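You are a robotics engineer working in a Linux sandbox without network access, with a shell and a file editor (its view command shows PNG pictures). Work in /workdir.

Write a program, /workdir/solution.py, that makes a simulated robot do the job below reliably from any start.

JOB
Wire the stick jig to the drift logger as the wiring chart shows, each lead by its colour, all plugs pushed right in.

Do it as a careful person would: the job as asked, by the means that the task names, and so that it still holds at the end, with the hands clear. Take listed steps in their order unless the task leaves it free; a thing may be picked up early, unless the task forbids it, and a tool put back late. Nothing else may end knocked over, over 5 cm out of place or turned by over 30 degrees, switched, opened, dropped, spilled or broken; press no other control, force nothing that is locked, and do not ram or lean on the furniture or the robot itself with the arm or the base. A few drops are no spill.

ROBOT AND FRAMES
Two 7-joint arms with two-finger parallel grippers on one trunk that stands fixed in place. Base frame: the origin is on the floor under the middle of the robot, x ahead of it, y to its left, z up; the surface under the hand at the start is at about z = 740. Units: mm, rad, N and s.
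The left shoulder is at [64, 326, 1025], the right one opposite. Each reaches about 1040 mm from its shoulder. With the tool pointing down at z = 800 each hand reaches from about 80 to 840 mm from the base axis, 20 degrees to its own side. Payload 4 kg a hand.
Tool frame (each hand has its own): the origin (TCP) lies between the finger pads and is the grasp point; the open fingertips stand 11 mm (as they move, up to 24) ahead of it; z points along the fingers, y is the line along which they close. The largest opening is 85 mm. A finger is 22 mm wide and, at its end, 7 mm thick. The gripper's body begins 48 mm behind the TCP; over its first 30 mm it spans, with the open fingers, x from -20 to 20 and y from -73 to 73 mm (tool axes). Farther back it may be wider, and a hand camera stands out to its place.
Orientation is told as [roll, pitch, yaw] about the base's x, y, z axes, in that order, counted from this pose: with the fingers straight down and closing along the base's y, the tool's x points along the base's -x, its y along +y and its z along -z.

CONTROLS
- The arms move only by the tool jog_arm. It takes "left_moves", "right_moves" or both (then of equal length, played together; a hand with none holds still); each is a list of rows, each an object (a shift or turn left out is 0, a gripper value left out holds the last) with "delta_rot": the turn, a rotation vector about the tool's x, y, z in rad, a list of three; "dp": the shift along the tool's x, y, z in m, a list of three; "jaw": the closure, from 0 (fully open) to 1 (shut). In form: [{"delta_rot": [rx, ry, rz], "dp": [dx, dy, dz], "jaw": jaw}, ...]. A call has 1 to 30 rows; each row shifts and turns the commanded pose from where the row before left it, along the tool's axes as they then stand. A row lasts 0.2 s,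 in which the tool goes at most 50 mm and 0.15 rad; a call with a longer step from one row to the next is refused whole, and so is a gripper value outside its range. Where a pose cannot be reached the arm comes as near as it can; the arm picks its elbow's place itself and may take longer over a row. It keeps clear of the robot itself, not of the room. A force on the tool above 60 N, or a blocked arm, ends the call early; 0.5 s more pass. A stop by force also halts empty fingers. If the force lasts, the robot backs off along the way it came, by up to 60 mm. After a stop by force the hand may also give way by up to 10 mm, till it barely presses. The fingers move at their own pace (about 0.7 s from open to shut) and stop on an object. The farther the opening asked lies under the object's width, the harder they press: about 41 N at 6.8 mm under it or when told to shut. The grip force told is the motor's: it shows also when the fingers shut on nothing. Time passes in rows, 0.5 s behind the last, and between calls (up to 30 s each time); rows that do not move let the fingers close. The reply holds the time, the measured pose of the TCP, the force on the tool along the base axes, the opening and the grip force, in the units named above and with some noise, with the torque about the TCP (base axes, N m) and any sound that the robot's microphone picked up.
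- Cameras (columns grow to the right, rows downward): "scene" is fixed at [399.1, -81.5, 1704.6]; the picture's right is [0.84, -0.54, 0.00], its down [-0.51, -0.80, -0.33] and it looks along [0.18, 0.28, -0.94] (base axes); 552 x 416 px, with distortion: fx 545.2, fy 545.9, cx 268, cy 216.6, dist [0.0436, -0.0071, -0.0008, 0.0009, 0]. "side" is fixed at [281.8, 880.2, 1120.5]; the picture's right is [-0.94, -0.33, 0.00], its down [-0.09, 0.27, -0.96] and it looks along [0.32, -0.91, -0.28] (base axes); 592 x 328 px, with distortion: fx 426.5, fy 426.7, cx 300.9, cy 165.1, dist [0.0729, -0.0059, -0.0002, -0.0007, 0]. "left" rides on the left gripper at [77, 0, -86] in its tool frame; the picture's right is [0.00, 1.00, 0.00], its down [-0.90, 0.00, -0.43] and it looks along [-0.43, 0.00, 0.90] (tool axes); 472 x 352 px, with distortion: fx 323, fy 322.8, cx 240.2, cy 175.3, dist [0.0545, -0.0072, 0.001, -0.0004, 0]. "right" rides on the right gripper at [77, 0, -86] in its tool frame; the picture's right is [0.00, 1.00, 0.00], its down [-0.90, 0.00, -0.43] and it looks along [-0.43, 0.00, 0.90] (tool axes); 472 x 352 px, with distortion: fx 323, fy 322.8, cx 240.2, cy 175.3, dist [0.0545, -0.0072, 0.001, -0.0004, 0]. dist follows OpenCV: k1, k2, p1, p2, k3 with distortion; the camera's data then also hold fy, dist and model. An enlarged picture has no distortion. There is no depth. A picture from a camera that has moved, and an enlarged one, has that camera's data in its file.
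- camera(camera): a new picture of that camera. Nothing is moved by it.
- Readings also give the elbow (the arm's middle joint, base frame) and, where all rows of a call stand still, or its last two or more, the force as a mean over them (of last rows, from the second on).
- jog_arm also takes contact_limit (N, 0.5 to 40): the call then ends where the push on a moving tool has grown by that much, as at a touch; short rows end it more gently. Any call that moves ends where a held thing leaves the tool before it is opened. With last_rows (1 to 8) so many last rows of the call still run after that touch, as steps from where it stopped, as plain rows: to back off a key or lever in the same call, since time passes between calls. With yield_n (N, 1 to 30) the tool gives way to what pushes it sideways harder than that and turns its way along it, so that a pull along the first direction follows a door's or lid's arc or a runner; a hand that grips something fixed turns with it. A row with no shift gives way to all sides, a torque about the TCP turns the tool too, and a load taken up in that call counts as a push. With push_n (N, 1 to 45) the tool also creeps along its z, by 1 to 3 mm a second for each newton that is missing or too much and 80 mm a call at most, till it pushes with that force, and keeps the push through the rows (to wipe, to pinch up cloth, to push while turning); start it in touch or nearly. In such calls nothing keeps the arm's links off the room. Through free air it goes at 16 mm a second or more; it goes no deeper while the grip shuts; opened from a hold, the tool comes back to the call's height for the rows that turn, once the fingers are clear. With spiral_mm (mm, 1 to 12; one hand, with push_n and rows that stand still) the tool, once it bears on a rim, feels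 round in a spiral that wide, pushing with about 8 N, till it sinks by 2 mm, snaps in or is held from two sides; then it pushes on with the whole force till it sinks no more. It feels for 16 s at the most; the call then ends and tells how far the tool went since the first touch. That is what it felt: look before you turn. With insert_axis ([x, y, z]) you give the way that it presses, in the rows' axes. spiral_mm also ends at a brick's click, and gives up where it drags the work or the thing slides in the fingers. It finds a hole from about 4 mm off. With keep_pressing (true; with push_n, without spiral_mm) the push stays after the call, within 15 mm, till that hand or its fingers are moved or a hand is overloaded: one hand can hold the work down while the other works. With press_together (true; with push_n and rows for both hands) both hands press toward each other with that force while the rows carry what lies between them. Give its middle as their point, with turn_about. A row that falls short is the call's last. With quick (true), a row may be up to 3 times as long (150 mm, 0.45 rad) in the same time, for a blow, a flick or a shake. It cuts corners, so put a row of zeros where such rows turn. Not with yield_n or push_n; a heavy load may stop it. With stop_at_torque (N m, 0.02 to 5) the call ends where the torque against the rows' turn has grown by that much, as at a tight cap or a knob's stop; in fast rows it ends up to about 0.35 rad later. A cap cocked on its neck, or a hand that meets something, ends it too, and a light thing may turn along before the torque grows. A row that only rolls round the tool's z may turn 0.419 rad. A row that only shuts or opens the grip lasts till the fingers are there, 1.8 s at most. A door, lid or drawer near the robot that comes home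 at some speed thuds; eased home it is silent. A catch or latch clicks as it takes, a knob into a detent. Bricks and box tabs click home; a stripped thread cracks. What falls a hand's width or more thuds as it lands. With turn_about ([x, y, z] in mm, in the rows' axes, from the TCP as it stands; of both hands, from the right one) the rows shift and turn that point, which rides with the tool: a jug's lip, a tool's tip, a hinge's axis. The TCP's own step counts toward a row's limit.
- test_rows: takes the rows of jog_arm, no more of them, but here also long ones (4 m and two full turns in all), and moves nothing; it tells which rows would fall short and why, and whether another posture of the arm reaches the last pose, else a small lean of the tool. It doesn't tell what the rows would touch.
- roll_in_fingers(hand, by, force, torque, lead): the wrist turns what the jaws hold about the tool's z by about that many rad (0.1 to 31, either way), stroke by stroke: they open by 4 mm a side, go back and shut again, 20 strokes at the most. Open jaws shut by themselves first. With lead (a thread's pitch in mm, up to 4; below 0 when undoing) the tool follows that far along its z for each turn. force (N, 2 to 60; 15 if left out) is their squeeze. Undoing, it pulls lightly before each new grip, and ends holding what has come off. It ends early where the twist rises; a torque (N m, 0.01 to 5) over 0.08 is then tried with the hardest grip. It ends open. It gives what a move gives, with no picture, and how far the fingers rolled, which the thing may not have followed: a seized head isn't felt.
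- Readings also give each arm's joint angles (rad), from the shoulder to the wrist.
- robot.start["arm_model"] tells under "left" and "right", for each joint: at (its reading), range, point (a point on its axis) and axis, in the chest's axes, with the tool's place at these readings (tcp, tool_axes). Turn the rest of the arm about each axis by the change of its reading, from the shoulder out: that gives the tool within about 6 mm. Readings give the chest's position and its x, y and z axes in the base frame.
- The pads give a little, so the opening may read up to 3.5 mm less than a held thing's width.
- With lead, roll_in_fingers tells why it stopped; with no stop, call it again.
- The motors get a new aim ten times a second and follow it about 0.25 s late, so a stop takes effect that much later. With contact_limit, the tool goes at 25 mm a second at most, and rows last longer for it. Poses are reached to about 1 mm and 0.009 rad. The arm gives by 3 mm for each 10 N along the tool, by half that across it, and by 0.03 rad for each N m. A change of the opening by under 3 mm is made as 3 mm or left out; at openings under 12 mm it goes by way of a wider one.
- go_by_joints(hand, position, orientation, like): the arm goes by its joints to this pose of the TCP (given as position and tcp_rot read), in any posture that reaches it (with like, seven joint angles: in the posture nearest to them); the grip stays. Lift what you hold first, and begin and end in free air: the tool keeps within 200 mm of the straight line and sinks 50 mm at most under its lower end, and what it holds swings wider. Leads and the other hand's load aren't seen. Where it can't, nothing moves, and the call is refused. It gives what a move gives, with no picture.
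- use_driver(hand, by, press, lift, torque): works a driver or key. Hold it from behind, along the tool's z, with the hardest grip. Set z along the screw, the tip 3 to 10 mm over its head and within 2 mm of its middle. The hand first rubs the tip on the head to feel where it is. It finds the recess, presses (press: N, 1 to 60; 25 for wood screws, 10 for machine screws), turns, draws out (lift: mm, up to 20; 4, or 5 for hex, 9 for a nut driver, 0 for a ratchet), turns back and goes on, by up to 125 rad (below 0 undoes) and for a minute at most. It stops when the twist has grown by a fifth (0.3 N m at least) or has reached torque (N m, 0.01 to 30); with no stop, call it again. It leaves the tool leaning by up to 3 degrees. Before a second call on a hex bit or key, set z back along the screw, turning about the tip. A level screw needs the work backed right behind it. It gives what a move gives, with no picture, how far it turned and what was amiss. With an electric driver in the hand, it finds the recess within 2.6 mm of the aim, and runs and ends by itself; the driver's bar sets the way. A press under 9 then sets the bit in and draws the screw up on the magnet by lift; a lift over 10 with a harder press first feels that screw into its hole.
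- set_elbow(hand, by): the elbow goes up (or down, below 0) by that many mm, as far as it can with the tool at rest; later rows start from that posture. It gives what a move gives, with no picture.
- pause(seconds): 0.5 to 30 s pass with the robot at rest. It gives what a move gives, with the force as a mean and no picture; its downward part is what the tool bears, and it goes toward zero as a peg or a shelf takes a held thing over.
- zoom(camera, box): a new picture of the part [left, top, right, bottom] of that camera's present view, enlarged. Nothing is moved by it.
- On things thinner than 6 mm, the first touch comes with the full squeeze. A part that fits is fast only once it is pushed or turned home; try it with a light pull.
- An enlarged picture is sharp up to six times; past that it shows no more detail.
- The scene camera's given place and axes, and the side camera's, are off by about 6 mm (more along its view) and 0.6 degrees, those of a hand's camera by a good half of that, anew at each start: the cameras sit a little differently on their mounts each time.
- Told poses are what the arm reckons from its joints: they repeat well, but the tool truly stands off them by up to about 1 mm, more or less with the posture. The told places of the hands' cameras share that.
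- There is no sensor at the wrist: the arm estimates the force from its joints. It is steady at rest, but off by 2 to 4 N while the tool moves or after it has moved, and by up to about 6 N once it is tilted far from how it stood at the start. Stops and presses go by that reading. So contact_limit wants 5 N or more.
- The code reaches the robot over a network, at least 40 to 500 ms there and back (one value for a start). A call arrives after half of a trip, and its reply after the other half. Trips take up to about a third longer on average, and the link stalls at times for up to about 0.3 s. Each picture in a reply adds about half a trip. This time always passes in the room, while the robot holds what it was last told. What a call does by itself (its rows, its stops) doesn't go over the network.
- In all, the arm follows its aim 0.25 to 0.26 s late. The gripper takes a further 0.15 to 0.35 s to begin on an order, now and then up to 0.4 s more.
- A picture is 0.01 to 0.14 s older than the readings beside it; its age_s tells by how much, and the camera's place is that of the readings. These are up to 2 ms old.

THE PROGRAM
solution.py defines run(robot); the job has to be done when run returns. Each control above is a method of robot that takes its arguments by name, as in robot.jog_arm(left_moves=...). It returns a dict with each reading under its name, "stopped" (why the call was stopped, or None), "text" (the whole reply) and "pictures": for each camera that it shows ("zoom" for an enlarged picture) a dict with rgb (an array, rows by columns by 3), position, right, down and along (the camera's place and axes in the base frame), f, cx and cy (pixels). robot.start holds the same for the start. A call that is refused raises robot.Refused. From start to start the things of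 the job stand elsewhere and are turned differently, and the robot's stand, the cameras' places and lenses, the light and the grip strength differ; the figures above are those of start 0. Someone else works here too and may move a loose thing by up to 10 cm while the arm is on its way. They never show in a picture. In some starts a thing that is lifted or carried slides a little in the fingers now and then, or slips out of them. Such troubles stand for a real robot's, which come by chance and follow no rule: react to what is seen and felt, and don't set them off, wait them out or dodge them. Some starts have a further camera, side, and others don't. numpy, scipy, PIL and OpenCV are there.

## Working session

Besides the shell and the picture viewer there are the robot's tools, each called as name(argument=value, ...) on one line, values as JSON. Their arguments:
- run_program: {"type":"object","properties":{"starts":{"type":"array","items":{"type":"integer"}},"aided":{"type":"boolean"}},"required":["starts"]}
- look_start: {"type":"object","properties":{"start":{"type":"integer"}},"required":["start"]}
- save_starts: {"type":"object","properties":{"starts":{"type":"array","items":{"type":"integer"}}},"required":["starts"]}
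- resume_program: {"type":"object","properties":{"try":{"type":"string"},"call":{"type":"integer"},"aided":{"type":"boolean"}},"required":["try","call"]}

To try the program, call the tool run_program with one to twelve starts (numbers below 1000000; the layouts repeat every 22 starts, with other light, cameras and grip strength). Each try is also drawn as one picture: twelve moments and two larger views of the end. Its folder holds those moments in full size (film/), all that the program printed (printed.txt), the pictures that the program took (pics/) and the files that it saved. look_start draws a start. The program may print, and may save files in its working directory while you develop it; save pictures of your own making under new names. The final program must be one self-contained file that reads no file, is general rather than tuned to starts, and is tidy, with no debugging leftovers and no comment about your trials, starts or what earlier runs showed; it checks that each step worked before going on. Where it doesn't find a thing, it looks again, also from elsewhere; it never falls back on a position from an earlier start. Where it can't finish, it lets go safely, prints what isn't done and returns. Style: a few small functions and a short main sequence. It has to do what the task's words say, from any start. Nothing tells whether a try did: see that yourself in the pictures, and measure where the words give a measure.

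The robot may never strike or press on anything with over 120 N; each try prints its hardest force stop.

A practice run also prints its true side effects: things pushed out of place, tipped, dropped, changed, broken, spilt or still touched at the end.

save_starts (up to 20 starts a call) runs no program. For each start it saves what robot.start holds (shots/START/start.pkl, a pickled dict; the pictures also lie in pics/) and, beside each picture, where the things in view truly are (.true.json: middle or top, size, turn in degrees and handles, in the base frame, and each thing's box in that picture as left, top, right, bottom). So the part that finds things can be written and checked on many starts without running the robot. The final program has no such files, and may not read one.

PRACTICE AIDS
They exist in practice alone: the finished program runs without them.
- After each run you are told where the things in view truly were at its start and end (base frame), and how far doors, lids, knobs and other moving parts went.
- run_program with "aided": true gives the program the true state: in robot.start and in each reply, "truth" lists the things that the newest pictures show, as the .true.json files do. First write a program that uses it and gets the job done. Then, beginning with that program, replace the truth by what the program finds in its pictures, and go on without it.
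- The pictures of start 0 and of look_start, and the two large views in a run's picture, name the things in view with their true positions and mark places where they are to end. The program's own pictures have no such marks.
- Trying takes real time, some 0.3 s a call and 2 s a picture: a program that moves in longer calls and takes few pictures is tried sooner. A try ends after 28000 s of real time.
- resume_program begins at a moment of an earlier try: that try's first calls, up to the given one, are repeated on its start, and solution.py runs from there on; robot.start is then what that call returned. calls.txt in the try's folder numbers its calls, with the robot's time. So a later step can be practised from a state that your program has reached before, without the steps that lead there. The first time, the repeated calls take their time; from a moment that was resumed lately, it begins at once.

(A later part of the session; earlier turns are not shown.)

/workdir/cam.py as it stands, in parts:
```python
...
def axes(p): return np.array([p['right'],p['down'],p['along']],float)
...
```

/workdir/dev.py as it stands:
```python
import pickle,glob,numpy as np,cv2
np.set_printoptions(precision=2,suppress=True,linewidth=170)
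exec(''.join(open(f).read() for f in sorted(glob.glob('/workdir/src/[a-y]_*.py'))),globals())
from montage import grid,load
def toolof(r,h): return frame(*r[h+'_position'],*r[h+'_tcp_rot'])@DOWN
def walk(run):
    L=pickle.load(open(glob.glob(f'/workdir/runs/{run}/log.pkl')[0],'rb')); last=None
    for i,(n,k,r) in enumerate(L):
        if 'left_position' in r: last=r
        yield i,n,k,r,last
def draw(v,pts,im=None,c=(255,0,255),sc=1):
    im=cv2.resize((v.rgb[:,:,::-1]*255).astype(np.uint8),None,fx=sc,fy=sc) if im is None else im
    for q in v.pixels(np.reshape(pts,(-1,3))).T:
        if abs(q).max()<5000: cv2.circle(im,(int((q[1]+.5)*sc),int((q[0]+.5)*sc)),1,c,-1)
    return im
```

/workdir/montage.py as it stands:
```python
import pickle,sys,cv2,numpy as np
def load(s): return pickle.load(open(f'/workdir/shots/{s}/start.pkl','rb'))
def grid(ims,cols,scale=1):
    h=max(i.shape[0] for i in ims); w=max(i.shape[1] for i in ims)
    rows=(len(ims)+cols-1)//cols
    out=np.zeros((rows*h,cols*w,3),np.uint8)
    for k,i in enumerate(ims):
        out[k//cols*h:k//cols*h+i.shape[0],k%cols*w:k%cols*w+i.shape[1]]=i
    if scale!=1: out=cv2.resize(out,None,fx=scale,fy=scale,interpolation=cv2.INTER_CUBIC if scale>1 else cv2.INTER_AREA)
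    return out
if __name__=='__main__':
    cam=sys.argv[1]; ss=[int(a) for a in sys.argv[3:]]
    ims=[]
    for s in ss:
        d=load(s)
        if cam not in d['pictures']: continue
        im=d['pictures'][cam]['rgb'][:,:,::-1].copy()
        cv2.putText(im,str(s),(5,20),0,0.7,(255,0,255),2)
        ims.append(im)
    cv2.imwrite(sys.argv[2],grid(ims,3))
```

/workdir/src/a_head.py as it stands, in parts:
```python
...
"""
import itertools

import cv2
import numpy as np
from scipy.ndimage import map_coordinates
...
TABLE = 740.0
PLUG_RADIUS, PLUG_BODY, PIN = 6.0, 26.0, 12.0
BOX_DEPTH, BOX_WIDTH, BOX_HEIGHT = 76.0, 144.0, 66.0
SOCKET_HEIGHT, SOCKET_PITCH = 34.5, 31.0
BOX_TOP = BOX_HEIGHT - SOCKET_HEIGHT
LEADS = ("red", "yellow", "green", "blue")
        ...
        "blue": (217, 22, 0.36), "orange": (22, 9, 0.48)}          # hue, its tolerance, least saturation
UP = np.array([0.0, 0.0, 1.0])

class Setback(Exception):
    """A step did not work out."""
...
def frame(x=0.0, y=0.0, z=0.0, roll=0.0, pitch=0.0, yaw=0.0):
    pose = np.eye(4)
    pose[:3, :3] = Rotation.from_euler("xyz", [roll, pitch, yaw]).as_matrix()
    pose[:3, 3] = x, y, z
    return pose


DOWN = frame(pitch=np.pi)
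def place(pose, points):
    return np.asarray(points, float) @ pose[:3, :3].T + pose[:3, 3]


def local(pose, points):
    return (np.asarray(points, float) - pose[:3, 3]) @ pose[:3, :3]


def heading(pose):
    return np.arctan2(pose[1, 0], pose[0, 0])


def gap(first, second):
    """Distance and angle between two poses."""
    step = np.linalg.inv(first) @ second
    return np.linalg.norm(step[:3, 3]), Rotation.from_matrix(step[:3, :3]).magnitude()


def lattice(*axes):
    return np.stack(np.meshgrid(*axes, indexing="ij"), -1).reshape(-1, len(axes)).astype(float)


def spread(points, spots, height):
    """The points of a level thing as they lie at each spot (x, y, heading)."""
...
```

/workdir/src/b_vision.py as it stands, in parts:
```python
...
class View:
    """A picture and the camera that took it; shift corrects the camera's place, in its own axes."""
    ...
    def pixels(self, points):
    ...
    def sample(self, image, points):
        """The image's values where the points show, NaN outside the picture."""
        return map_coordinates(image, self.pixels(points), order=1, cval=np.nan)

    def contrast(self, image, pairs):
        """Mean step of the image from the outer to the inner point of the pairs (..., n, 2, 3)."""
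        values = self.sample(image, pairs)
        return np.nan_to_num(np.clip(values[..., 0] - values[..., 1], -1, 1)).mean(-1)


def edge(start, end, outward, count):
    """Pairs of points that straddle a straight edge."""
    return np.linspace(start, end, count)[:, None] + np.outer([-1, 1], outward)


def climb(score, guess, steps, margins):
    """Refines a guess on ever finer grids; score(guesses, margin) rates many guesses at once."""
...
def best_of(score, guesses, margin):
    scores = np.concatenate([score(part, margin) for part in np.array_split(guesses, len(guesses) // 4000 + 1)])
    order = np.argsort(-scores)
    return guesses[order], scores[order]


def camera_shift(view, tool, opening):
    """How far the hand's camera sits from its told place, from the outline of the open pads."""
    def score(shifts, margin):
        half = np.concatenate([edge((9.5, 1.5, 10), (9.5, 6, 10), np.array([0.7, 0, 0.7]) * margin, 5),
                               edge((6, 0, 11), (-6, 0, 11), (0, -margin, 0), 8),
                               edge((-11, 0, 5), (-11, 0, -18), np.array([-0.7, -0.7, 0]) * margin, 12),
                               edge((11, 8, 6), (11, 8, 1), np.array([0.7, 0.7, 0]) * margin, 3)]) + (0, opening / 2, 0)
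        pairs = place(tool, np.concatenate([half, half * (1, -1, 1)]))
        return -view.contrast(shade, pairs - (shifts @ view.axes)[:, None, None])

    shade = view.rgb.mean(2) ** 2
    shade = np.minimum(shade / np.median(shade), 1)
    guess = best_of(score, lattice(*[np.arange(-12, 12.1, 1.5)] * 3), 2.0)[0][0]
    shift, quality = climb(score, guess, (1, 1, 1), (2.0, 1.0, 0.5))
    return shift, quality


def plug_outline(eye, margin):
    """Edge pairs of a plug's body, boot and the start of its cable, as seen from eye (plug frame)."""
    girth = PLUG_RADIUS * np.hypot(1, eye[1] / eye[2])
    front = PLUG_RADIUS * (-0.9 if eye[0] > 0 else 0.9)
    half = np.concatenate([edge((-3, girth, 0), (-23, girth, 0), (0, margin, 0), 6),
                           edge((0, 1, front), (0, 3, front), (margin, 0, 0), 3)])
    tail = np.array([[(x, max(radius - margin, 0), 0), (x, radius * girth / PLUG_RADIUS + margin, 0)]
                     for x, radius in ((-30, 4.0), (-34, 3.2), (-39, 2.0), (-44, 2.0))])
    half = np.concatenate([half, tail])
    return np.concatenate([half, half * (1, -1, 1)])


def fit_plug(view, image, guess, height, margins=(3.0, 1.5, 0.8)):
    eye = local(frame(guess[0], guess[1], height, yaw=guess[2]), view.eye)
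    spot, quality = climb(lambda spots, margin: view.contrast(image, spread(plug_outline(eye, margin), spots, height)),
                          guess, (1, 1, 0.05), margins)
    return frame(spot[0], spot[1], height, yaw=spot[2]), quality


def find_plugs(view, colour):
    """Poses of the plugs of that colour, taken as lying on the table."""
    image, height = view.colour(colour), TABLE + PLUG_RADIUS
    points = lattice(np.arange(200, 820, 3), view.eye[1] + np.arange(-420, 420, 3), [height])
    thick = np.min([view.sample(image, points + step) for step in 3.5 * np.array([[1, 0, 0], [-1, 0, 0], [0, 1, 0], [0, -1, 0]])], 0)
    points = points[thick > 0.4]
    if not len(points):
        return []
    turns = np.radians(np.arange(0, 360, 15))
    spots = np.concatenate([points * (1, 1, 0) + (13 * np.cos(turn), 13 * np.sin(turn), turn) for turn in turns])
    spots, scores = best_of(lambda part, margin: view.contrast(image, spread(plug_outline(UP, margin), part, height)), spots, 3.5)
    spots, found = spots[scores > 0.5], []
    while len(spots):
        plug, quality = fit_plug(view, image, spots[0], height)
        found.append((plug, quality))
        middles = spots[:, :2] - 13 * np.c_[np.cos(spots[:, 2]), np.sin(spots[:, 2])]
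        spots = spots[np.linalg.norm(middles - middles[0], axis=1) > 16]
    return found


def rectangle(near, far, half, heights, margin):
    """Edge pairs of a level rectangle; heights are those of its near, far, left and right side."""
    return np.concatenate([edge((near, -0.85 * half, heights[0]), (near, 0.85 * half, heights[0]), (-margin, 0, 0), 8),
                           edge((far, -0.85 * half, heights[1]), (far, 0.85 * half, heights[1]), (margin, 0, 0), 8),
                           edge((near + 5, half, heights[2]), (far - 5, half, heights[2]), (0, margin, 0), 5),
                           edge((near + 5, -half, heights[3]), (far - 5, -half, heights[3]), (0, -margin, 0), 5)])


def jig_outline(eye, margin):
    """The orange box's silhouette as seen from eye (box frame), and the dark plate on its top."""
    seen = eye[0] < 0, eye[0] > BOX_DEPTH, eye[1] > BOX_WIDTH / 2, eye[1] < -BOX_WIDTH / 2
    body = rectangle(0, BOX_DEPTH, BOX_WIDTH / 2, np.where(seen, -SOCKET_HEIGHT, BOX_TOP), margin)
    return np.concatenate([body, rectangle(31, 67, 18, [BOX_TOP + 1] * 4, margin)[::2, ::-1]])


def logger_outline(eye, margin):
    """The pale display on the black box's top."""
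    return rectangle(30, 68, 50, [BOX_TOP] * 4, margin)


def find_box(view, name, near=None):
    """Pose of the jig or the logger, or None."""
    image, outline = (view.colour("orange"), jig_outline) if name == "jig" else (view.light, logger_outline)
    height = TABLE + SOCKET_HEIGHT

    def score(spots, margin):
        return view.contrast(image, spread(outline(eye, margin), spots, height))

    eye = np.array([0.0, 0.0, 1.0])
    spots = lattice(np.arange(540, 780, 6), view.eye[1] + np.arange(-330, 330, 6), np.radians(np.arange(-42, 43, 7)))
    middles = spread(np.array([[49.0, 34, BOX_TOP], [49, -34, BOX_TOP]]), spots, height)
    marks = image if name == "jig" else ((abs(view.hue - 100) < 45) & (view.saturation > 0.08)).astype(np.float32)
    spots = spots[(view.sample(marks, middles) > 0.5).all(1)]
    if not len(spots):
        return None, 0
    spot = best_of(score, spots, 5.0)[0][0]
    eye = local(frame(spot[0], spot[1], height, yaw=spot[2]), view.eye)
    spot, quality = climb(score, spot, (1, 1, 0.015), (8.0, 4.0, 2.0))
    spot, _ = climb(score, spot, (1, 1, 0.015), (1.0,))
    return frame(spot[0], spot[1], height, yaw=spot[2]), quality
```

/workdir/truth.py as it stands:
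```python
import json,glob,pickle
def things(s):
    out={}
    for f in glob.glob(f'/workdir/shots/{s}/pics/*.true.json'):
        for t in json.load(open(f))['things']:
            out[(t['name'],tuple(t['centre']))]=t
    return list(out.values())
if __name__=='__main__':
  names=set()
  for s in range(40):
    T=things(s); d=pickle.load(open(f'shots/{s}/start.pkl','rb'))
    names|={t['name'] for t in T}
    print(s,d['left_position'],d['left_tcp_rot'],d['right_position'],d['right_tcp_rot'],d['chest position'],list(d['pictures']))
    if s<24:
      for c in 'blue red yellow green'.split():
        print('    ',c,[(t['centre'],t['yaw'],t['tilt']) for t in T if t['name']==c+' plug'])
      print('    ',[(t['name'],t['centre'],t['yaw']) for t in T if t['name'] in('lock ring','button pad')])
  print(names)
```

View /workdir/tmp/a.png

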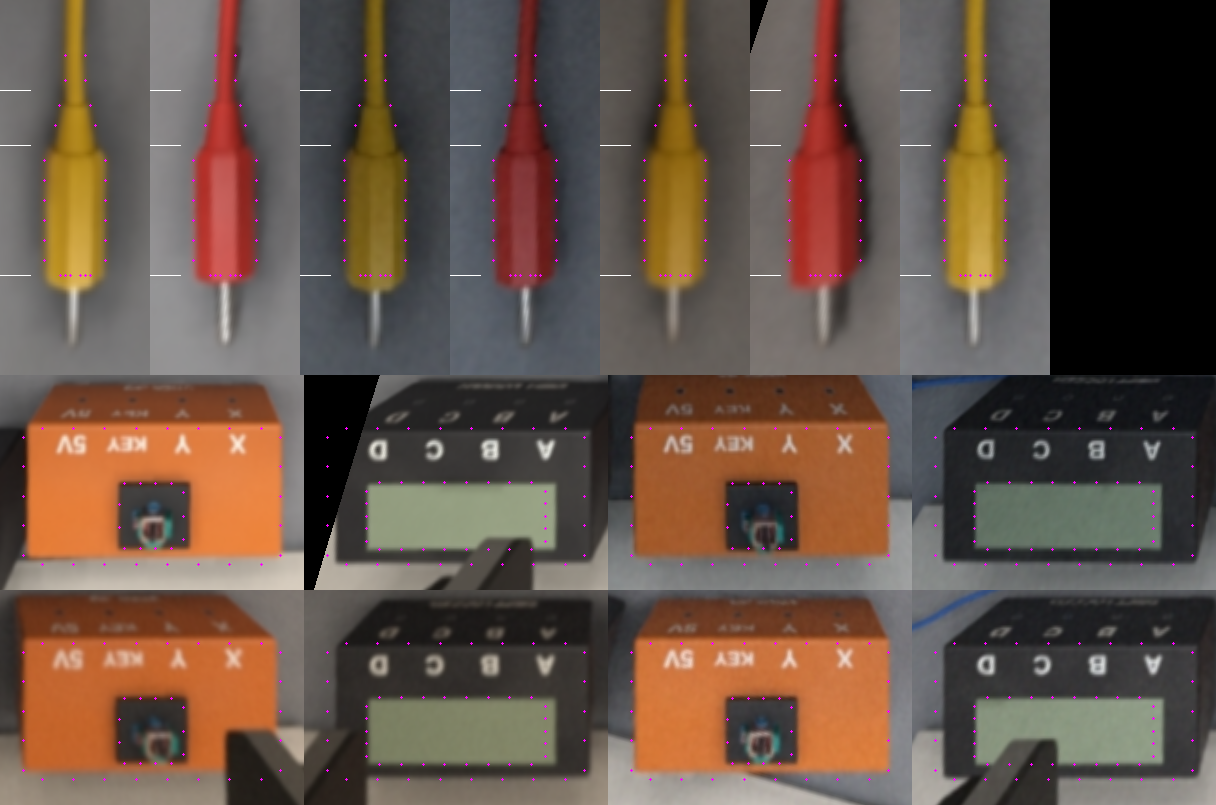

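```bash
cd /workdir && sed -i 's/BOX_DEPTH, BOX_WIDTH, BOX_HEIGHT = 76.0/BOX_DEPTH, BOX_WIDTH, BOX_HEIGHT = 74.0/' src/a_head.py && python3 - <<'E'
s=open('/workdir/src/b_vision.py').read()
s=s.replace("(-0.9 if eye[0] > 0 else 0.9)","(-0.5 if eye[0] > 0 else 0.5)").replace("((-30, 4.0), (-34, 3.2), (-39, 2.0), (-44, 2.0))","((-30, 3.6), (-34, 2.9), (-39, 2.0), (-44, 2.0))")
s=s.replace("rectangle(31, 67, 18, [BOX_TOP + 1] * 4","rectangle(31, 67, 19.5, [BOX_TOP + 1] * 4").replace("rectangle(30, 68, 50,","rectangle(30.5, 67, 53,")
open('/workdir/src/b_vision.py','w').write(s)
E
cat > t9.py <<'E'
from dev import *
from truth import things
Z=[]
for s in range(22):
    d=load(s); T=things(s); Bs={}
    for b in('jig','logger'):
        r=[find_box(View(p),b) for k,p in d['pictures'].items()]
        r=[x for x in r if x[0] is not None]; Bs[b]=max(r,key=lambda x:x[1])
    o=[]
    for t in T:
        if t['name'].endswith(' plug'):
            Z.append(t['centre'][2])
            for b,(B,q) in Bs.items():
                l=local(B,t['centre']); dd=np.hypot(max(-l[0],l[0]-74,0),max(abs(l[1])-72,0))
                if dd<75: o.append('%s-%s d%.0f (%.0f,%.0f)'%(t['name'][0],b[0],dd,l[0],l[1]))
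    print(s,*['%s %s %.0f q%.2f'%(b[0],place(B,(37,0,0))[:2].round(),np.degrees(heading(B)),q) for b,(B,q) in Bs.items()],'|',*o)
print(np.unique(Z,return_counts=True))
print([t for i,n,k,r,l in walk('008_start2') for t in r.get('truth',[]) if t['name'] in('stick jig','drift logger')][:1])
E
python3 t9.py
```

```text
0 j [720. 219.] 9 q0.62 l [736.  54.] -0 q0.50 | b-j d58 (11,130) b-l d37 (-32,-90)
1 j [722. 121.] -2 q0.57 l [637. 455.] -50 q0.34 |
2 j [720.  56.] -2 q0.57 l [ 738. -101.] 0 q0.56 | b-j d46 (-46,55)
3 j [735. 117.] -0 q0.51 l [736. -45.] 0 q0.36 |
4 j [746. 110.] 0 q0.43 l [726. -46.] 0 q0.35 | b-j d39 (-39,61)
5 j [740. 187.] 1 q0.52 l [741.  15.] -0 q0.55 | b-l d69 (-65,-96) r-j d52 (-52,30)
6 j [750.  65.] -0 q0.65 l [746. -86.] 0 q0.53 | b-j d54 (-5,126) b-l d65 (-60,-96)
7 j [656. 118.] -51 q0.19 l [736. -97.] 1 q0.60 | b-j d0 (36,-23) r-j d36 (-36,-34)
8 j [735. 108.] -1 q0.44 l [ 745. -312.] -20 q0.38 | b-j d74 (-63,111)
9 j [745. 164.] -1 q0.63 l [741.   3.] -1 q0.60 | b-j d46 (-46,46)
10 j [728. 114.] 0 q0.56 l [735. -51.] -1 q0.58 | b-j d65 (-60,97) b-l d43 (-8,-114)
11 j [728. 118.] 1 q0.25 l [670. 520.] -51 q0.29 | b-j d54 (11,126)
12 j [728. 163.] -1 q0.60 l [660. 388.] -0 q0.32 | b-j d55 (-55,68)
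13 j [714. 121.] -1 q0.58 l [729. -47.] 1 q0.57 | b-j d44 (-6,116) b-l d74 (-72,-89)
14 j [693. 274.] 8 q0.14 l [730.  49.] -0 q0.50 | b-j d14 (-14,14) b-l d72 (-5,-144) r-j d69 (-69,65)
15 j [707. 224.] 6 q0.66 l [732.  58.] 1 q0.48 | b-j d53 (25,125) b-l d75 (-74,-83) r-l d32 (-30,-82)
16 j [712. 136.] 9 q0.34 l [639. 482.] -44 q0.27 | b-j d30 (-30,53)
17 j [736. 165.] 1 q0.51 l [732.   0.] 1 q0.55 | r-j d46 (-46,-31) r-l d72 (-39,133)
18 j [726. 128.] 6 q0.43 l [ 749. -331.] -18 q0.36 | b-j d56 (9,128)
19 j [741. 114.] -1 q0.44 l [737. -49.] -0 q0.52 | b-j d51 (-45,96) b-l d56 (-32,-118)
20 j [715. 119.] 17 q0.48 l [651. 448.] 14 q0.19 | b-j d61 (-61,17)
21 j [717. 129.] 7 q0.38 l [742. -53.] -0 q0.64 | b-j d57 (-55,87) b-l d39 (2,-111)
(array([746.]), array([176]))
[{'name': 'stick jig', 'centre': [711.0, 64.0, 785.0], 'size': [144.0, 76.0, 89.0], 'yaw': -92.0, 'tilt': 0, 'foot_top_z': [740.0, 829.0]}]
```

```bash
cd /workdir && python3 - <<'E'
s=open('/workdir/src/b_vision.py').read()
i=s.index('def find_plugs'); j=s.index('def rectangle'); k=s.index('def find_box')
s=s[:i]+'''def find_plugs(view, colour):
    """Poses of the plugs of that colour, taken as lying on the table."""
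    image, height = view.colour(colour), TABLE + PLUG_RADIUS
    points = lattice(np.arange(200, 820, 3), view.eye[1] + np.arange(-420, 420, 3), [height])
    points = points[view.thick(image, points)]
    turns = np.radians(np.arange(0, 360, 15))
    spots = np.concatenate([points * (1, 1, 0) + (13 * np.cos(turn), 13 * np.sin(turn), turn) for turn in turns])
    spots, scores = best_of(lambda part, margin: view.contrast(image, spread(plug_outline(UP, margin), part, height)), spots, 3.5)
    spots, plugs = spots[scores > 0.5], []
    while len(spots):
        plug, quality = fit_plug(view, image, spots[0], height)
        if quality > 0.6:
            plugs.append(plug)
        spots = spots[np.linalg.norm(spots[:, :2] - spots[0, :2], axis=1) > 18]
    return plugs


def trace_cable(view, colour, plug):
    """Poses along the cable behind a plug, as far as it shows."""
    image, turns, poses = view.colour(colour), np.radians(np.arange(-36, 37, 3)), []
    pose = plug @ frame(-40, 0, CABLE_RADIUS - PLUG_RADIUS)
    for _ in range(14):
        ways = [pose @ frame(yaw=turn) for turn in turns]
        fits = [np.mean(np.nan_to_num(view.sample(image, place(way, lattice(np.arange(-18, 0), [-1, 0, 1], [0]))))) for way in ways]
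        if max(fits) < 0.4:
            break
        pose = ways[int(np.argmax(fits))] @ frame(-12)
        poses.append(pose)
    return poses


def plug_front(view, colour, plug):
    """How far ahead of the given pose the front of a held plug shows, or None."""
    shifts = np.arange(-12, 12, 0.2)
    pairs = edge((0, -3, 3), (0, 3, 3), (1.2, 0, 0), 7) + np.outer(shifts, (1, 0, 0))[:, None, None]
    scores = view.contrast(view.colour(colour), place(plug, pairs))
    best = scores > scores.max() - 0.1
    return shifts[best].mean() if scores.max() > 0.4 and np.ptp(shifts[best]) < 4 else None


def find_socket(view, socket):
    """The socket's pose, bettered by the light ring round its hole, or None."""
    turns = np.radians(np.arange(0, 360, 20))
    circle = np.c_[0 * turns, np.cos(turns), np.sin(turns)]
    pairs = np.concatenate([np.stack([2.75 * circle, radius * circle], 1) for radius in (1.7, 3.8)])
    image = np.log(view.rgb[..., 2] + 0.04)

    def score(spots, margin):
        return view.contrast(image, spread(pairs, spots, socket[2, 3]))

    spots = place(socket, lattice(np.arange(-7, 7, 0.4), np.arange(-7, 7, 0.4), [0])) * (1, 1, 0) + heading(socket) * UP
    spot, quality = climb(score, best_of(score, spots, 0)[0][0], (1, 1, 0), (0.4,))
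    note('ring', quality, local(socket, (spot[0], spot[1], socket[2, 3])))
    return frame(spot[0], spot[1], socket[2, 3], yaw=spot[2]) if quality > 0.15 else None


'''+s[j:k]+'''def find_box(view, name):
    """Pose of the jig or the logger, or None."""
    red, green, blue = np.moveaxis(np.log(view.rgb + 0.01), -1, 0)
    if name == "jig":
        image, outline = view.colour("orange"), jig_outline
        marks = image
    else:
        image, outline = view.light, logger_outline
        marks = ((abs(2 * green - red - blue - 0.33) < 0.15) & (view.value > 0.22)).astype(np.float32)
    height, eye = TABLE + SOCKET_HEIGHT, np.array([1.0, 0.0, 1.0])

    def score(spots, margin):
        return view.contrast(image, spread(outline(eye, margin), spots, height))

    spots = lattice(np.arange(540, 780, 6), view.eye[1] + np.arange(-420, 420, 6), np.radians(np.arange(-42, 43, 7)))
    patches = spread(lattice([42, 56], [-44, -30, 30, 44], [BOX_TOP]), spots, height)
    spots = spots[(view.sample(marks, patches) > 0.5).sum(1) >= 6]
    if not len(spots):
        return None
    spot = best_of(score, spots, 5.0)[0][0]
    eye = local(frame(spot[0], spot[1], height, yaw=spot[2]), view.eye)
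    spot, quality = climb(score, spot, (1, 1, 0.015), (8.0, 4.0, 2.5))
    spot, _ = climb(score, spot, (1, 1, 0.015), (1.2,))
    note(name, quality, spot * (1, 1, 57.3))
    return frame(spot[0], spot[1], height, yaw=spot[2]) if quality > 0.5 else None


def colours_at_panel(view, panels):
    """The colours of the chart's lines where they meet a panel, from its top row down, or None."""
    lines = {colour: view.colour(colour) > 0.5 for colour in LEADS}
    count, labels, stats, _ = cv2.connectedComponentsWithStats(panels.astype(np.uint8))
    for label in range(1, count):
        if stats[label, cv2.CC_STAT_AREA] > 2000:
            away = cv2.distanceTransform((labels != label).astype(np.uint8), cv2.DIST_L2, 3)
            rows = {colour: np.nonzero(line & (away > 3) & (away < 20))[0] for colour, line in lines.items()}
            if all(len(found) > 25 and np.ptp(found) < 16 for found in rows.values()):
                return sorted(LEADS, key=lambda colour: np.median(rows[colour]) * -view.axes[1, 2])
    return None


def read_chart(view):
    """For each box the colours that belong in its sockets, from left to right, or None."""
    chart = {"jig": colours_at_panel(view, view.colour("orange") > 0.5),
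             "logger": colours_at_panel(view, view.value < 0.5 * np.median(view.value))}
    return chart if all(chart.values()) else None

'''
s=s.replace('''    def contrast(self''','''    def thick(self, image, points):
        """Whether the image marks something wider than a cable at the points."""
        steps = 3.5 * np.array([[1, 0, 0], [-1, 0, 0], [0, 1, 0], [0, -1, 0], [0, 0, 0]])
        return np.min([self.sample(image, points + step) for step in steps], 0) > 0.4

    def contrast(self''')
s=s.replace('''    shift, quality = climb(score, guess, (1, 1, 1), (2.0, 1.0, 0.5))
    return shift, quality
''','''    shift, quality = climb(score, guess, (1, 1, 1), (2.0, 1.0, 0.5))
    note('shift', shift, quality)
    return shift if quality > 0.35 else None
''')
open('/workdir/src/b_vision.py','w').write(s)
s=open('/workdir/src/a_head.py').read()
s=s.replace("PLUG_RADIUS, PLUG_BODY, PIN = 6.0, 26.0, 12.0","PLUG_RADIUS, PIN, CABLE_RADIUS = 6.0, 12.0, 2.0")
s=s.replace("UP = np.array","""FINGERTIP = 24.0                                                    # ahead of the TCP, jaws nearly shut
HOLD_FORCE, PUSH_FORCE = 28.0, 24.0
UP = np.array""")
s=s.replace("import itertools\n\n","import itertools\nfrom collections import namedtuple\n\n")
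open('/workdir/src/a_head.py','w').write(s)
E
cat > src/c_hand.py <<'E'

# ---------------------------------------------------------------- a hand

class Hand:
    def __init__(self, robot, name):
        self.robot, self.name, self.side = robot, name, 1 if name == "left" else -1
        self.reply, self.camera_shift, self.idle_force = robot.start, np.zeros(3), np.zeros(3)

    def reading(self, key):
        return np.array(self.reply[f"{self.name}_{key}"], float)

    @property
    def pose(self):
        return frame(*self.reading("position"), *self.reading("tcp_rot")) @ DOWN

    def look(self):
        return View(self.robot.camera(camera=self.name)["pictures"][self.name], self.camera_shift)

    def look_between_fingers(self):
        return View(self.robot.zoom(camera=self.name, box=[133, 180, 347, 340])["pictures"]["zoom"], self.camera_shift)

    def jog(self, rows, **options):
        """Plays the rows; tells why they were stopped, if they were."""
        for first in range(0, len(rows), 30):
            self.reply = self.robot.jog_arm(**{f"{self.name}_moves": rows[first:first + 30]}, **options)
            if self.reply["stopped"]:
                note('stopped', self.name, self.reply["stopped"])
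                return self.reply["stopped"]
        return None

    def open_to(self, width):
        self.jog([{"jaw": 1 - width / 85}])
        return self.reading("opening")

    def head_for(self, goal, step=40.0, width=None, **options):
        start = self.pose
        turn = Rotation.from_matrix(start[:3, :3].T @ goal[:3, :3]).as_rotvec()
        shift = local(start, goal[:3, 3])
        count = int(max(np.linalg.norm(shift) / step, np.linalg.norm(turn) / 0.13)) + 1
        jaw = {} if width is None else {"jaw": 1 - width / 85}
        rows = [{"dp": (Rotation.from_rotvec(-turn * row / count).apply(shift) / count / 1000).tolist(),
                 "delta_rot": (turn / count).tolist(), **jaw} for row in range(count)]
        return self.jog(rows, **options)

    def go(self, goal, step=40.0, width=None, within=6.0):
        """Moves through free air and checks that the pose was reached."""
        for _ in range(3):
            stopped = self.head_for(goal, step, width)
            if stopped:
                raise Setback(f"the {self.name} hand was stopped: {stopped}")
            distance, angle = gap(self.pose, goal)
            if distance < within and angle < 0.02 + within / 200:
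                return
            note('short', self.name, distance, angle)
        if distance > within + 2 or angle > 0.06:
            raise Setback(f"the {self.name} hand cannot reach {goal[:3, 3].round()}")

    def nudge(self, shift, step=4.0, **options):
        """Shifts the aim along the base axes, also while the hand bears on something."""
        count = int(np.linalg.norm(shift) / step) + 1
        return self.jog([{"dp": (shift @ self.pose[:3, :3] / count / 1000).tolist()}] * count, **options)

    def felt(self):
        self.jog([{}, {}])
        return self.reading("mean force")

    def tare(self):
        self.idle_force = self.felt()

    def bear(self, force, give, travel):
        """Shifts the aim, by so much travel at most, till the hand pushes with that force; give is in mm/N."""
        moved = np.zeros(3)
        for _ in range(10):
            missing = force + self.felt() - self.idle_force
            note('bear', self.name, force - missing, self.reading("position"))
            if np.linalg.norm(missing) < 3:
                return True
            moved += missing * give
            if np.linalg.norm(moved) > travel or self.nudge(missing * give):
                break
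        return False

    def rise(self, height):
        self.head_for(frame(z=max(0.0, TABLE + height - self.pose[2, 3])) @ self.pose, 25)

    def park(self):
        self.rise(170)
        self.go(frame(420, 60 + 330 * self.side, TABLE + 260, yaw=self.side * np.pi / 2) @ DOWN, within=20)

E
cat > src/d_job.py <<'E'

# ---------------------------------------------------------------- the bench

Grasp = namedtuple("Grasp", "tool opening width")
FIRM_GRIP = frame(-21, pitch=np.radians(-3)) @ frame(z=FINGERTIP - 4.5) @ DOWN      # the tool in the plug's frame


class Bench:
    """What is known of the boxes, and which sockets (box, number) have their plug."""

    def __init__(self, chart):
        self.chart, self.boxes, self.filled = chart, {}, set()

    def update(self, view, *names):
        """Looks for the boxes in a view; tells whether all were seen."""
        seen = {name: find_box(view, name) for name in names}
        self.boxes.update({name: pose for name, pose in seen.items() if pose is not None})
        return all(pose is not None for pose in seen.values())

    def socket(self, name, number):
        return self.boxes[name] @ frame(y=(1.5 - number) * SOCKET_PITCH)

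    def clearance(self, points):
        """Least distance of the points from the boxes and the plugs in them."""
        solids = [(box @ frame(BOX_DEPTH / 2, z=BOX_TOP - BOX_HEIGHT / 2), (BOX_DEPTH / 2, BOX_WIDTH / 2, BOX_HEIGHT / 2))
                  for box in self.boxes.values()]
        solids += [(self.socket(*slot) @ frame(-22), (22, PLUG_RADIUS, PLUG_RADIUS)) for slot in self.filled]
        return min(np.linalg.norm(np.maximum(abs(local(pose, points)) - half, 0), axis=-1).min() for pose, half in solids)

    def is_plugged(self, view, plug):
        """Whether a plug seen in the view is one that sits in a socket."""
        middle = view.pixels(place(plug, (-13, 0, 0)))
        return any(np.linalg.norm(view.pixels(place(self.socket(*slot), (-15, 0, 0))) - middle) < 18 for slot in self.filled)


def calibrate(hand):
    for ahead in (365, 320):
        hand.go(frame(ahead, 35 + 265 * hand.side, TABLE + 70, yaw=hand.side * np.pi / 2) @ DOWN, width=85)
        shift = camera_shift(hand.look(), hand.pose, hand.reading("opening"))
        if shift is not None:
            hand.camera_shift = shift
            break
    hand.park()


def study_chart(hand):
    for across in (80, 180, -20):
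        hand.go(frame(560, across, TABLE + 280, pitch=-1.0) @ DOWN, within=30)
        chart = read_chart(hand.look())
        if chart:
            return chart
    raise Setback("the wiring chart was not found")


def locate_boxes(hand, bench):
    missing = {"jig", "logger"}
    for ahead, across in itertools.product((580, 500), (40, 160, -80)):
        hand.go(frame(ahead, across, TABLE + 280, yaw=0.3 * hand.side) @ DOWN, width=85, within=30)
        view = hand.look()
        missing = {name for name in missing if not bench.update(view, name)}
        if not missing:
            return
    raise Setback(f"the {missing.pop()} was not found")


def loose_plugs(view, bench, colour):
    return [plug for plug in find_plugs(view, colour) if not bench.is_plugged(view, plug)]


def search_plug(hand, bench, colour, name):
    """The plug of a lead that is to go into that box, seen from high up."""
    middle = (bench.boxes["jig"][1, 3] + bench.boxes["logger"][1, 3]) / 2
    for ahead, outward in ((580, 150), (580, 280), (580, 20), (440, 150), (440, 280), (440, 20), (580, -110)):
        hand.go(frame(ahead, middle + hand.side * outward, TABLE + 240, pitch=0.1, yaw=hand.side * np.pi / 2) @ DOWN,
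                width=85, within=30)
        view = hand.look()
        bench.update(view, name)
        plugs = loose_plugs(view, bench, colour)
        if name == "jig":
            plugs = [plug for plug in plugs if plug[1, 3] > middle - 60]
        if plugs:
            return max(plugs, key=lambda plug: plug[1, 3] * hand.side)
    raise Setback(f"the {colour} plug was not found")


def inspect_plug(hand, bench, colour, name):
    """Brings the camera close over the plug; gives its pose and that view."""
    plug = search_plug(hand, bench, colour, name)
    for _ in range(3):
        turn = np.clip((hand.side * heading(plug) + np.pi / 2) % (2 * np.pi) - np.pi / 2, 0.3, 3.4) * hand.side
        hand.go(frame(*place(plug, (-13, 0, 120)), yaw=turn) @ frame(-35) @ DOWN, width=40)
        view = hand.look()
        plugs = loose_plugs(view, bench, colour)
        if not plugs:
            break
        plug, before = min(plugs, key=lambda seen: gap(seen, plug)[0]), plug
        if gap(plug, before)[0] < 25:
            note('plug', colour, plug[:3, 3], np.degrees(heading(plug)))
            return plug, view
    raise Setback(f"the {colour} plug is no longer where it was seen")


# ---------------------------------------------------------------- taking a plug

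def finger_outline(opening):
    """Points on the outside of the fingers and their links, in the tool's frame."""
    back = np.arange(-FINGERTIP, 100, 4)
    knots = (-24, -17, -13, 13, 18, 64, 82, 100)
    wide = np.interp(back, knots, (13, 13, 20, 22, 38, 63, 52, 38)) + (opening - 12) / 2
    deep = np.interp(back, knots, (11, 11, 11, 11, 14, 18, 20, 20))
    return np.concatenate([np.c_[x * deep, y * wide, -back] for x in (-1, 0, 1) for y in (-1, 1)])


def beside(pose, along, inner, outer):
    """Points on the table to both sides of a lying plug or cable."""
    across = np.arange(inner, outer + 0.1)
    points = place(pose, lattice(np.arange(*along, 1.5), np.r_[across, -across], [0]))
    return points * (1, 1, 0) + (TABLE + CABLE_RADIUS) * UP


def lead_map(view):
    return np.max([view.colour(colour) for colour in LEADS], 0)


def within_reach(hand, pose):
    return not -1.9 < hand.side * heading(pose) < -0.15


def firm_grasp(hand, view, bench, plug):
    """The grasp by which a plug can be pushed in, if there is room for it."""
    leads = lead_map(view)
    for opening in (24, 19):
        tool = plug @ FIRM_GRIP
        free = not (view.sample(leads, beside(plug, (-35, 1), 9.5, opening / 2 + 8)) > 0.5).any()
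        if free and within_reach(hand, plug) and bench.clearance(place(tool, finger_outline(opening))) > 3:
            return Grasp(tool, opening, 2 * PLUG_RADIUS)
    return None


def makeshift_grasps(hand, view, bench, colour, plug):
    """Grasps that will do to move a plug out of a tight place, the better ones first."""
    leads = lead_map(view)
    bodies = [(plug @ frame(along), PLUG_RADIUS) for along in (-13, -20, -6)]
    cables = [(pose, CABLE_RADIUS) for pose in trace_cable(view, colour, plug)[1:]]
    styles = [(body, lean, 0.0) for lean in (0, 8, -8, 14, -14, 20, -20) for body in bodies]
    styles += [(cable, 0, 0.0) for cable in cables] + [(body, 0, 4.0) for body in bodies]
    for (pose, radius), lean, lift in styles:
        pose = pose if within_reach(hand, pose) else pose @ frame(yaw=np.pi)
        opening, lean = 2 * radius + 9, np.radians(lean)
        reach = (radius - 0.4 - lift - (radius + 7) * abs(np.sin(lean))) / np.cos(lean)
        tool = pose @ frame(roll=lean) @ frame(z=FINGERTIP - reach) @ DOWN
        ground = beside(pose, (-12, 12.1), radius + 3.5, opening / 2 + 8)
        taken = view.thick(leads, ground) if lift else view.sample(leads, ground) > 0.5
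        if not taken.any() and bench.clearance(place(tool, finger_outline(opening))) > 3:
            note('makeshift', radius, np.degrees(lean), lift)
            yield Grasp(tool, opening, 2 * radius)


def close_on(hand, grasp):
    """Comes down along the fingers and shuts them; checks by the opening what they hold."""
    hand.go(grasp.tool @ frame(z=-75), width=grasp.opening)
    hand.go(grasp.tool @ frame(z=-30), 15, within=2)
    hand.head_for(grasp.tool, 4, contact_limit=8)
    note('down', local(grasp.tool, hand.pose[:3, 3]))
    if gap(hand.pose, grasp.tool)[0] > 3:
        raise Setback("something is in the way of the fingers")
    if not -3.5 < hand.open_to(0) - grasp.width < 1.5:
        raise Setback(f"the fingers shut to {hand.reading('opening')} mm")


def lay_down(hand, tool, opening):
    """Lets go of what the hand holds, just over the table."""
    hand.rise(85)
    hand.go(frame(z=60) @ tool, 20)
    hand.go(frame(z=20) @ tool, 15)
    hand.head_for(frame(z=2) @ tool, 4, contact_limit=8)
    hand.open_to(opening)
    hand.head_for(hand.pose @ frame(z=-70), 20)


def free_spot(hand, view, bench, plug):
    """A pose near the plug's where it can be taken firmly and stays clear of the sockets' leads."""
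    leads, best, least = lead_map(view), None, np.inf
    outward = hand.side * np.pi / 2
    turn = outward + np.clip((heading(plug) - outward + np.pi) % (2 * np.pi) - np.pi, -0.4, 0.4)
    for x, y in lattice(np.arange(-120, 61, 6), np.arange(-40, 41, 10)):
        spot = frame(*(plug[:3, 3] + (x, y, 0)), yaw=turn)
        crowd = np.nan_to_num(view.sample(leads, beside(spot, (-45, 10), 0, 24)), nan=0.15).mean()
        tight = max(0, 18 - bench.clearance(place(spot @ FIRM_GRIP, finger_outline(24))))
        cost = 2000 * crowd + 20 * tight + np.hypot(x, y) + max(0, y * hand.side)
        if cost < least:
            best, least = spot, cost
    return best


def move_clear(hand, view, bench, colour, plug, attempt):
    """Moves a plug to where it can be taken firmly."""
    grasps = list(itertools.islice(makeshift_grasps(hand, view, bench, colour, plug), attempt + 1))
    if not grasps:
        raise Setback(f"there is no room to take the {colour} plug")
    grasp, spot = grasps[attempt % len(grasps)], free_spot(hand, view, bench, plug)
    note('relocate', colour, spot[:3, 3] - plug[:3, 3])
    close_on(hand, grasp)
    hand.go(hand.pose @ frame(z=-30), 10)
    lay_down(hand, spot @ np.linalg.inv(plug) @ grasp.tool, grasp.opening)


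def take_plug(hand, colour, plug, grasp):
    """Takes the plug firmly; gives the tool's pose in the plug's frame."""
    for _ in range(2):
        close_on(hand, grasp)
        x, y, z = local(hand.pose, plug[:3, 3])
        held = hand.pose @ np.linalg.inv(FIRM_GRIP)
        held = held @ frame(z=TABLE + PLUG_RADIUS - held[2, 3])
        ahead = plug_front(hand.look_between_fingers(), colour, held)
        note('ahead', ahead, hand.reading("opening"))
        if ahead is None:
            break
        if -2 < ahead < 3:
            return np.linalg.inv(held @ frame(ahead)) @ hand.pose
        hand.open_to(grasp.opening)
        grasp = grasp._replace(tool=held @ frame(ahead) @ FIRM_GRIP)
    raise Setback(f"the {colour} plug does not sit right in the fingers")


# ---------------------------------------------------------------- plugging in

def pressing_pose(hand, box, across):
    """The shut fingers' edge on the box's top, the hand leaning well out of the other's way."""
    lean = frame(yaw=np.radians(-62) * hand.side) @ frame(pitch=np.radians(-42)) @ frame(yaw=-hand.side * np.pi / 2)
    return box @ frame(50, across, BOX_TOP) @ lean @ DOWN @ frame(0, 7 * hand.side, -FINGERTIP)


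def stand_by(hand, bench, name):
    hand.go(frame(-110, 190 * hand.side, 130) @ pressing_pose(hand, bench.boxes[name], 0), width=0, within=20)


def hold_down(hand, bench, name, number):
    """Presses on the box in line with the socket, and a little against the push to come."""
    hand.go(frame(-15, 0, 100) @ pressing_pose(hand, bench.boxes[name], 60 * hand.side))
    if not bench.update(hand.look(), name):
        raise Setback(f"the {name} is no longer where it was seen")
    box, across = bench.boxes[name], (1.5 - number) * SOCKET_PITCH
    if name == "jig":
        across = np.sign(across) * max(abs(across), 36)              # beside the stick
    pose = pressing_pose(hand, box, across)
    hand.go(frame(z=60) @ pose)
    hand.go(frame(z=6) @ pose, 15)
    hand.tare()
    hand.nudge(-18 * UP - 2 * box[:3, 0])
    holds = hand.bear(-HOLD_FORCE * UP - 6 * box[:3, 0], np.array([0.25, 0.25, 0.8]), 45)
    note('hold', holds, hand.pose[:3, 3] - pose[:3, 3])
    if not holds or abs(hand.pose[2, 3] - pose[2, 3]) > 6:
        raise Setback(f"the {name} could not be held down")


def let_box_go(hand, bench, name):
    if hand.pose[2, 3] < TABLE + BOX_HEIGHT + 30:
        hand.bear(-3 * UP, np.array([0.25, 0.25, 0.8]), 60)
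    hand.rise(BOX_HEIGHT + 90)
    stand_by(hand, bench, name)


def leaning(hand, socket, depth, grip):
    """The tool's pose with the held plug's front that deep before the socket, leaning away from the other hand."""
    return socket @ frame(depth, roll=np.radians(-30) * hand.side) @ grip


def enter(hand, socket, colour, grip):
    """Lines the pin up with the socket's ring and leads it in; gives the socket's pose as seen."""
    hand.go(leaning(hand, socket, -PIN - 8, grip), 10, within=1.5)
    view = hand.look_between_fingers()
    slid = plug_front(view, colour, hand.pose @ np.linalg.inv(grip))
    note('slid', slid)
    if slid is None or abs(slid) > 1.5:
        raise Setback(f"the {colour} plug slid in the fingers")
    seen = find_socket(view, socket)
    socket = socket if seen is None else seen
    hand.go(leaning(hand, socket, -PIN - 4, grip), 4, within=0.5)
    hand.tare()

    def depth():
        return PIN + local(socket, (hand.pose @ np.linalg.inv(grip))[:3, 3])[0]

    note('before', local(socket, (hand.pose @ np.linalg.inv(grip))[:3, 3]))
    hand.nudge(13 * socket[:3, 0], 1.5, contact_limit=8)
    note('depth', depth(), hand.felt() - hand.idle_force)
    if depth() < 3.5:
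        hand.jog([{}] * 3, push_n=10, spiral_mm=4, insert_axis=(socket[:3, 0] @ hand.pose[:3, :3]).tolist())
        note('spiral', depth(), local(socket, (hand.pose @ np.linalg.inv(grip))[:3, 3]), hand.reply['text'][-300:])
    if depth() < 3.5:
        raise Setback(f"the {colour} plug missed its socket")
    return socket


def push_home(hand, socket):
    """Pushes the plug right in, eases off and lets go."""
    hand.bear(PUSH_FORCE * socket[:3, 0], 0.35, 25)
    hand.bear(np.zeros(3), 0.35, 25)
    hand.open_to(22)
    hand.head_for(hand.pose @ frame(z=-70), 15)


def plug_gaps(hand, bench, name, numbers):
    """Seen from above, how far each of these sockets' plugs stands off the box; None where there is none."""
    over = np.mean([bench.socket(name, number)[:3, 3] for number in numbers], 0)
    over = frame(*over, yaw=heading(bench.boxes[name])) @ frame(-12, 30 * hand.side, 130, yaw=hand.side * np.pi / 2)
    hand.go(over @ DOWN, width=85)
    view, gaps = hand.look(), []
    bench.update(view, name)
    for number in numbers:
        socket = bench.socket(name, number)
        plug, quality = fit_plug(view, view.colour(bench.chart[name][number]), np.array([*socket[:2, 3], heading(socket)]),
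                                 socket[2, 3], (5.0, 3.0, 1.5, 0.8))
        x, y, _ = local(socket, plug[:3, 3])
        note('gap', name, number, -x, y, quality, np.degrees(gap(plug, socket)[1]))
        gaps.append(-x if quality > 0.5 and abs(y) < 5 and -x < PIN else None)
    return gaps


def plug_in(worker, holder, bench, name, number, attempt):
    """One go at bringing a loose plug into its socket."""
    colour = bench.chart[name][number]
    plug, view = inspect_plug(worker, bench, colour, name)
    grasp = firm_grasp(worker, view, bench, plug)
    if grasp is None:
        move_clear(worker, view, bench, colour, plug, attempt)
        return
    grip = take_plug(worker, colour, plug, grasp)
    try:
        worker.go(frame(z=65) @ worker.pose, 15)
        worker.go(frame(z=35) @ leaning(worker, bench.socket(name, number), -60, grip), 20)
        hold_down(holder, bench, name, number)
        worker.go(frame(z=10) @ leaning(worker, bench.socket(name, number), -35, grip), 15)
        push_home(worker, enter(worker, bench.socket(name, number), colour, grip))
    except Setback:
        worker.nudge(-25 * bench.boxes[name][:3, 0])
        let_box_go(holder, bench, name)
        if worker.reading("opening") > 6:
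            lay_down(worker, plug @ grip, grasp.opening)
        raise
    let_box_go(holder, bench, name)


def push_again(worker, holder, bench, name, number, short):
    """Takes hold of a plug that sits short in its socket and pushes it right in."""
    try:
        worker.go(leaning(worker, bench.socket(name, number), -short, FIRM_GRIP) @ frame(40, 0, -90), width=20)
        hold_down(holder, bench, name, number)
        socket = bench.socket(name, number)
        tool = leaning(worker, socket, -short, FIRM_GRIP)
        worker.tare()
        close_on(worker, Grasp(tool, 20, 2 * PLUG_RADIUS))
        push_home(worker, socket)
    finally:
        let_box_go(holder, bench, name)


def connect(worker, holder, bench, name, number):
    """Works on one socket till its plug is seen to be right in."""
    short, moves = None, 0
    for attempt in range(12):
        try:
            if short is None:
                plug_in(worker, holder, bench, name, number, attempt)
            else:
                push_again(worker, holder, bench, name, number, short)
            short, = plug_gaps(worker, bench, name, [number])
        except Setback as setback:
            note('SETBACK', setback)
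            worker.open_to(max(22, worker.reading("opening")))
            worker.rise(170)
        if short is not None:
            bench.filled.add((name, number))
            if short < 2:
                return
    raise Setback(f"the {bench.chart[name][number]} plug is not right in the {name}")


def run(robot):
    left, right = Hand(robot, "left"), Hand(robot, "right")
    try:
        for hand in (right, left):
            hand.park()
            calibrate(hand)
        bench = Bench(study_chart(left))
        locate_boxes(left, bench)
        for name, worker, holder in (("jig", left, right), ("logger", right, left)):
            worker.park()
            stand_by(holder, bench, name)
            for number in range(4)[::-worker.side]:
                connect(worker, holder, bench, name, number)
            holder.park()
        print("All four leads are wired as the chart shows.")
    except Setback as setback:
        print(f"Not done: {setback}.")
    for hand in (left, right):
        hand.park()
E
cat > src/z_dev.py <<'E'


import pickle, traceback
_LOG, _NOTES = [], []
np.set_printoptions(precision=1, suppress=True, linewidth=200)
def note(*a):
    _NOTES.append('%3d ' % len(_LOG) + ' '.join('%.2f' % x if isinstance(x, (float, np.floating)) else str(x) for x in a))
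class _Spy:
    def __init__(s, robot): s._r = robot; s.start = robot.start; s.Refused = robot.Refused
    def __getattr__(s, name):
        def call(**k):
            r = getattr(s._r, name)(**k)
            _LOG.append((name, {a: (len(b) if 'moves' in a else b) for a, b in k.items()}, dict(r)))
            return r
        return call
_run = run
def run(robot):
    try:
        _run(_Spy(robot))
    except Exception:
        print(traceback.format_exc()[-700:])
    pickle.dump(_LOG, open('log.pkl', 'wb')); open('notes.txt', 'w').write('\n'.join(_NOTES) + '\n')
    print(len(_LOG), 'calls;', '; '.join(n[:70] for n in _NOTES if 'SETBACK' in n or 'relocate' in n)[:600])
E
cat > mk.sh <<'E'
cd /workdir; cat src/[a-z]_*.py > solution.py; python3 -c "import solution"
E
sed -i 's/^from montage/def note(*a): print("   ",*["%.2f"%x if isinstance(x,(float,np.floating)) else x for x in a]) if VERB else 0\nVERB=0\nfrom montage/' dev.py
sh mk.sh; cat > t7.py <<'E'
from dev import *
import dev,time
for s in (2,4,5,7,17,20):
    P=[(k['camera'],r['pictures'][k['camera']],last,r['truth']) for i,n,k,r,last in walk(f'008_start{s}') if n=='camera']
    print(s,read_chart(View(P[2][1])))
    dev.VERB=s in(5,17); t=time.time()
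    v=View(P[3][1]); b=Bench(None); print(b.update(v,'jig','logger'),time.time()-t)
A=np.array([load(s)['left_position']+load(s)['right_position']+load(s)['left_tcp_rot']+load(s)['right_tcp_rot'] for s in range(40)]); print(A.min(0),A.max(0),(A[:,1]-A[:,4]).min())
E
python3 t7.py
```

```text
2 {'jig': ['yellow', 'blue', 'green', 'red'], 'logger': ['blue', 'red', 'yellow', 'green']}
True 0.15631651878356934
4 {'jig': ['yellow', 'blue', 'green', 'red'], 'logger': ['blue', 'red', 'yellow', 'green']}
True 0.12268352508544922
5 {'jig': ['yellow', 'blue', 'green', 'red'], 'logger': ['blue', 'red', 'yellow', 'green']}
    jig 0.81 [693.86 172.46  -1.68]
    logger 0.74 [694.34  -1.74  -0.22]
True 0.12264180183410645
7 {'jig': ['yellow', 'blue', 'green', 'red'], 'logger': ['blue', 'red', 'yellow', 'green']}
True 0.12278437614440918
17 {'jig': ['yellow', 'blue', 'green', 'red'], 'logger': ['blue', 'red', 'yellow', 'green']}
    jig 0.78 [701.38 162.74   0.22]
    logger 0.79 [699.16  -3.32   0.45]
True 0.12391829490661621
20 {'jig': ['yellow', 'blue', 'green', 'red'], 'logger': ['blue', 'red', 'yellow', 'green']}
True 0.12039470672607422
[ 394.6  152.6 1008.5  373.9 -282.9 1007.1   -0.    -0.    -0.    -0.    -0.    -0. ] [ 533.8  395.1 1110.7  528.7  -41.9 1113.6    0.     0.     0.     0.     0.     0. ] 308.0
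```

run_program(starts=[0], aided=true)

```text
start 0: the program ran to its end; ended at 32 s after 21 calls; force stops 0; side effects: none; picture: runs/009_start0/film.png
truly, at the start (base frame, mm): yellow lead middle [541.0, 155.0, 742.0]; yellow plug middle [541.0, 345.0, 746.0], turned -180.0 degrees; yellow plug middle [542.0, -34.0, 746.0], turned -180.0 degrees; blue lead middle [670.0, 154.0, 742.0]; blue plug middle [673.0, 343.0, 746.0], turned 179.0 degrees; blue plug middle [666.0, -36.0, 746.0], turned 179.0 degrees; green lead middle [495.0, 105.0, 742.0]; green plug middle [484.0, 294.0, 746.0], turned -176.0 degrees; green plug middle [508.0, -84.0, 746.0], turned -176.0 degrees; red lead middle [593.0, 153.0, 742.0]; red plug middle [603.0, 343.0, 746.0], turned 177.0 degrees; red plug middle [584.0, -36.0, 746.0], turned 177.0 degrees; lock ring middle [542.0, -221.0, 773.0], turned -90.0 degrees; button pad middle [517.0, 427.0, 755.0], turned -90.0 degrees; menu key strip middle [577.0, 454.0, 754.0], turned -90.0 degrees; direction pad middle [517.0, 481.0, 754.0], turned -90.0 degrees
truly, at the end (base frame, mm): yellow lead middle [541.0, 155.0, 742.0]; yellow plug middle [541.0, 345.0, 746.0], turned -180.0 degrees; yellow plug middle [542.0, -34.0, 746.0], turned -180.0 degrees; blue lead middle [670.0, 154.0, 742.0]; blue plug middle [673.0, 343.0, 746.0], turned 179.0 degrees; blue plug middle [666.0, -36.0, 746.0], turned 179.0 degrees; green lead middle [495.0, 105.0, 742.0]; green plug middle [484.0, 294.0, 746.0], turned -176.0 degrees; green plug middle [508.0, -84.0, 746.0], turned -176.0 degrees; red lead middle [593.0, 153.0, 742.0]; red plug middle [603.0, 343.0, 746.0], turned 177.0 degrees; red plug middle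 [584.0, -36.0, 746.0], turned 177.0 degrees; lock ring middle [542.0, -221.0, 773.0], turned -90.0 degrees; handheld middle [530.0, -305.0, 760.0], turned -90.0 degrees; button pad middle [517.0, 427.0, 755.0], turned -90.0 degrees; direction pad middle [517.0, 481.0, 754.0], turned -90.0 degrees
Not done: the left hand cannot reach [ 580.   40. 1020.].
21 calls;
```

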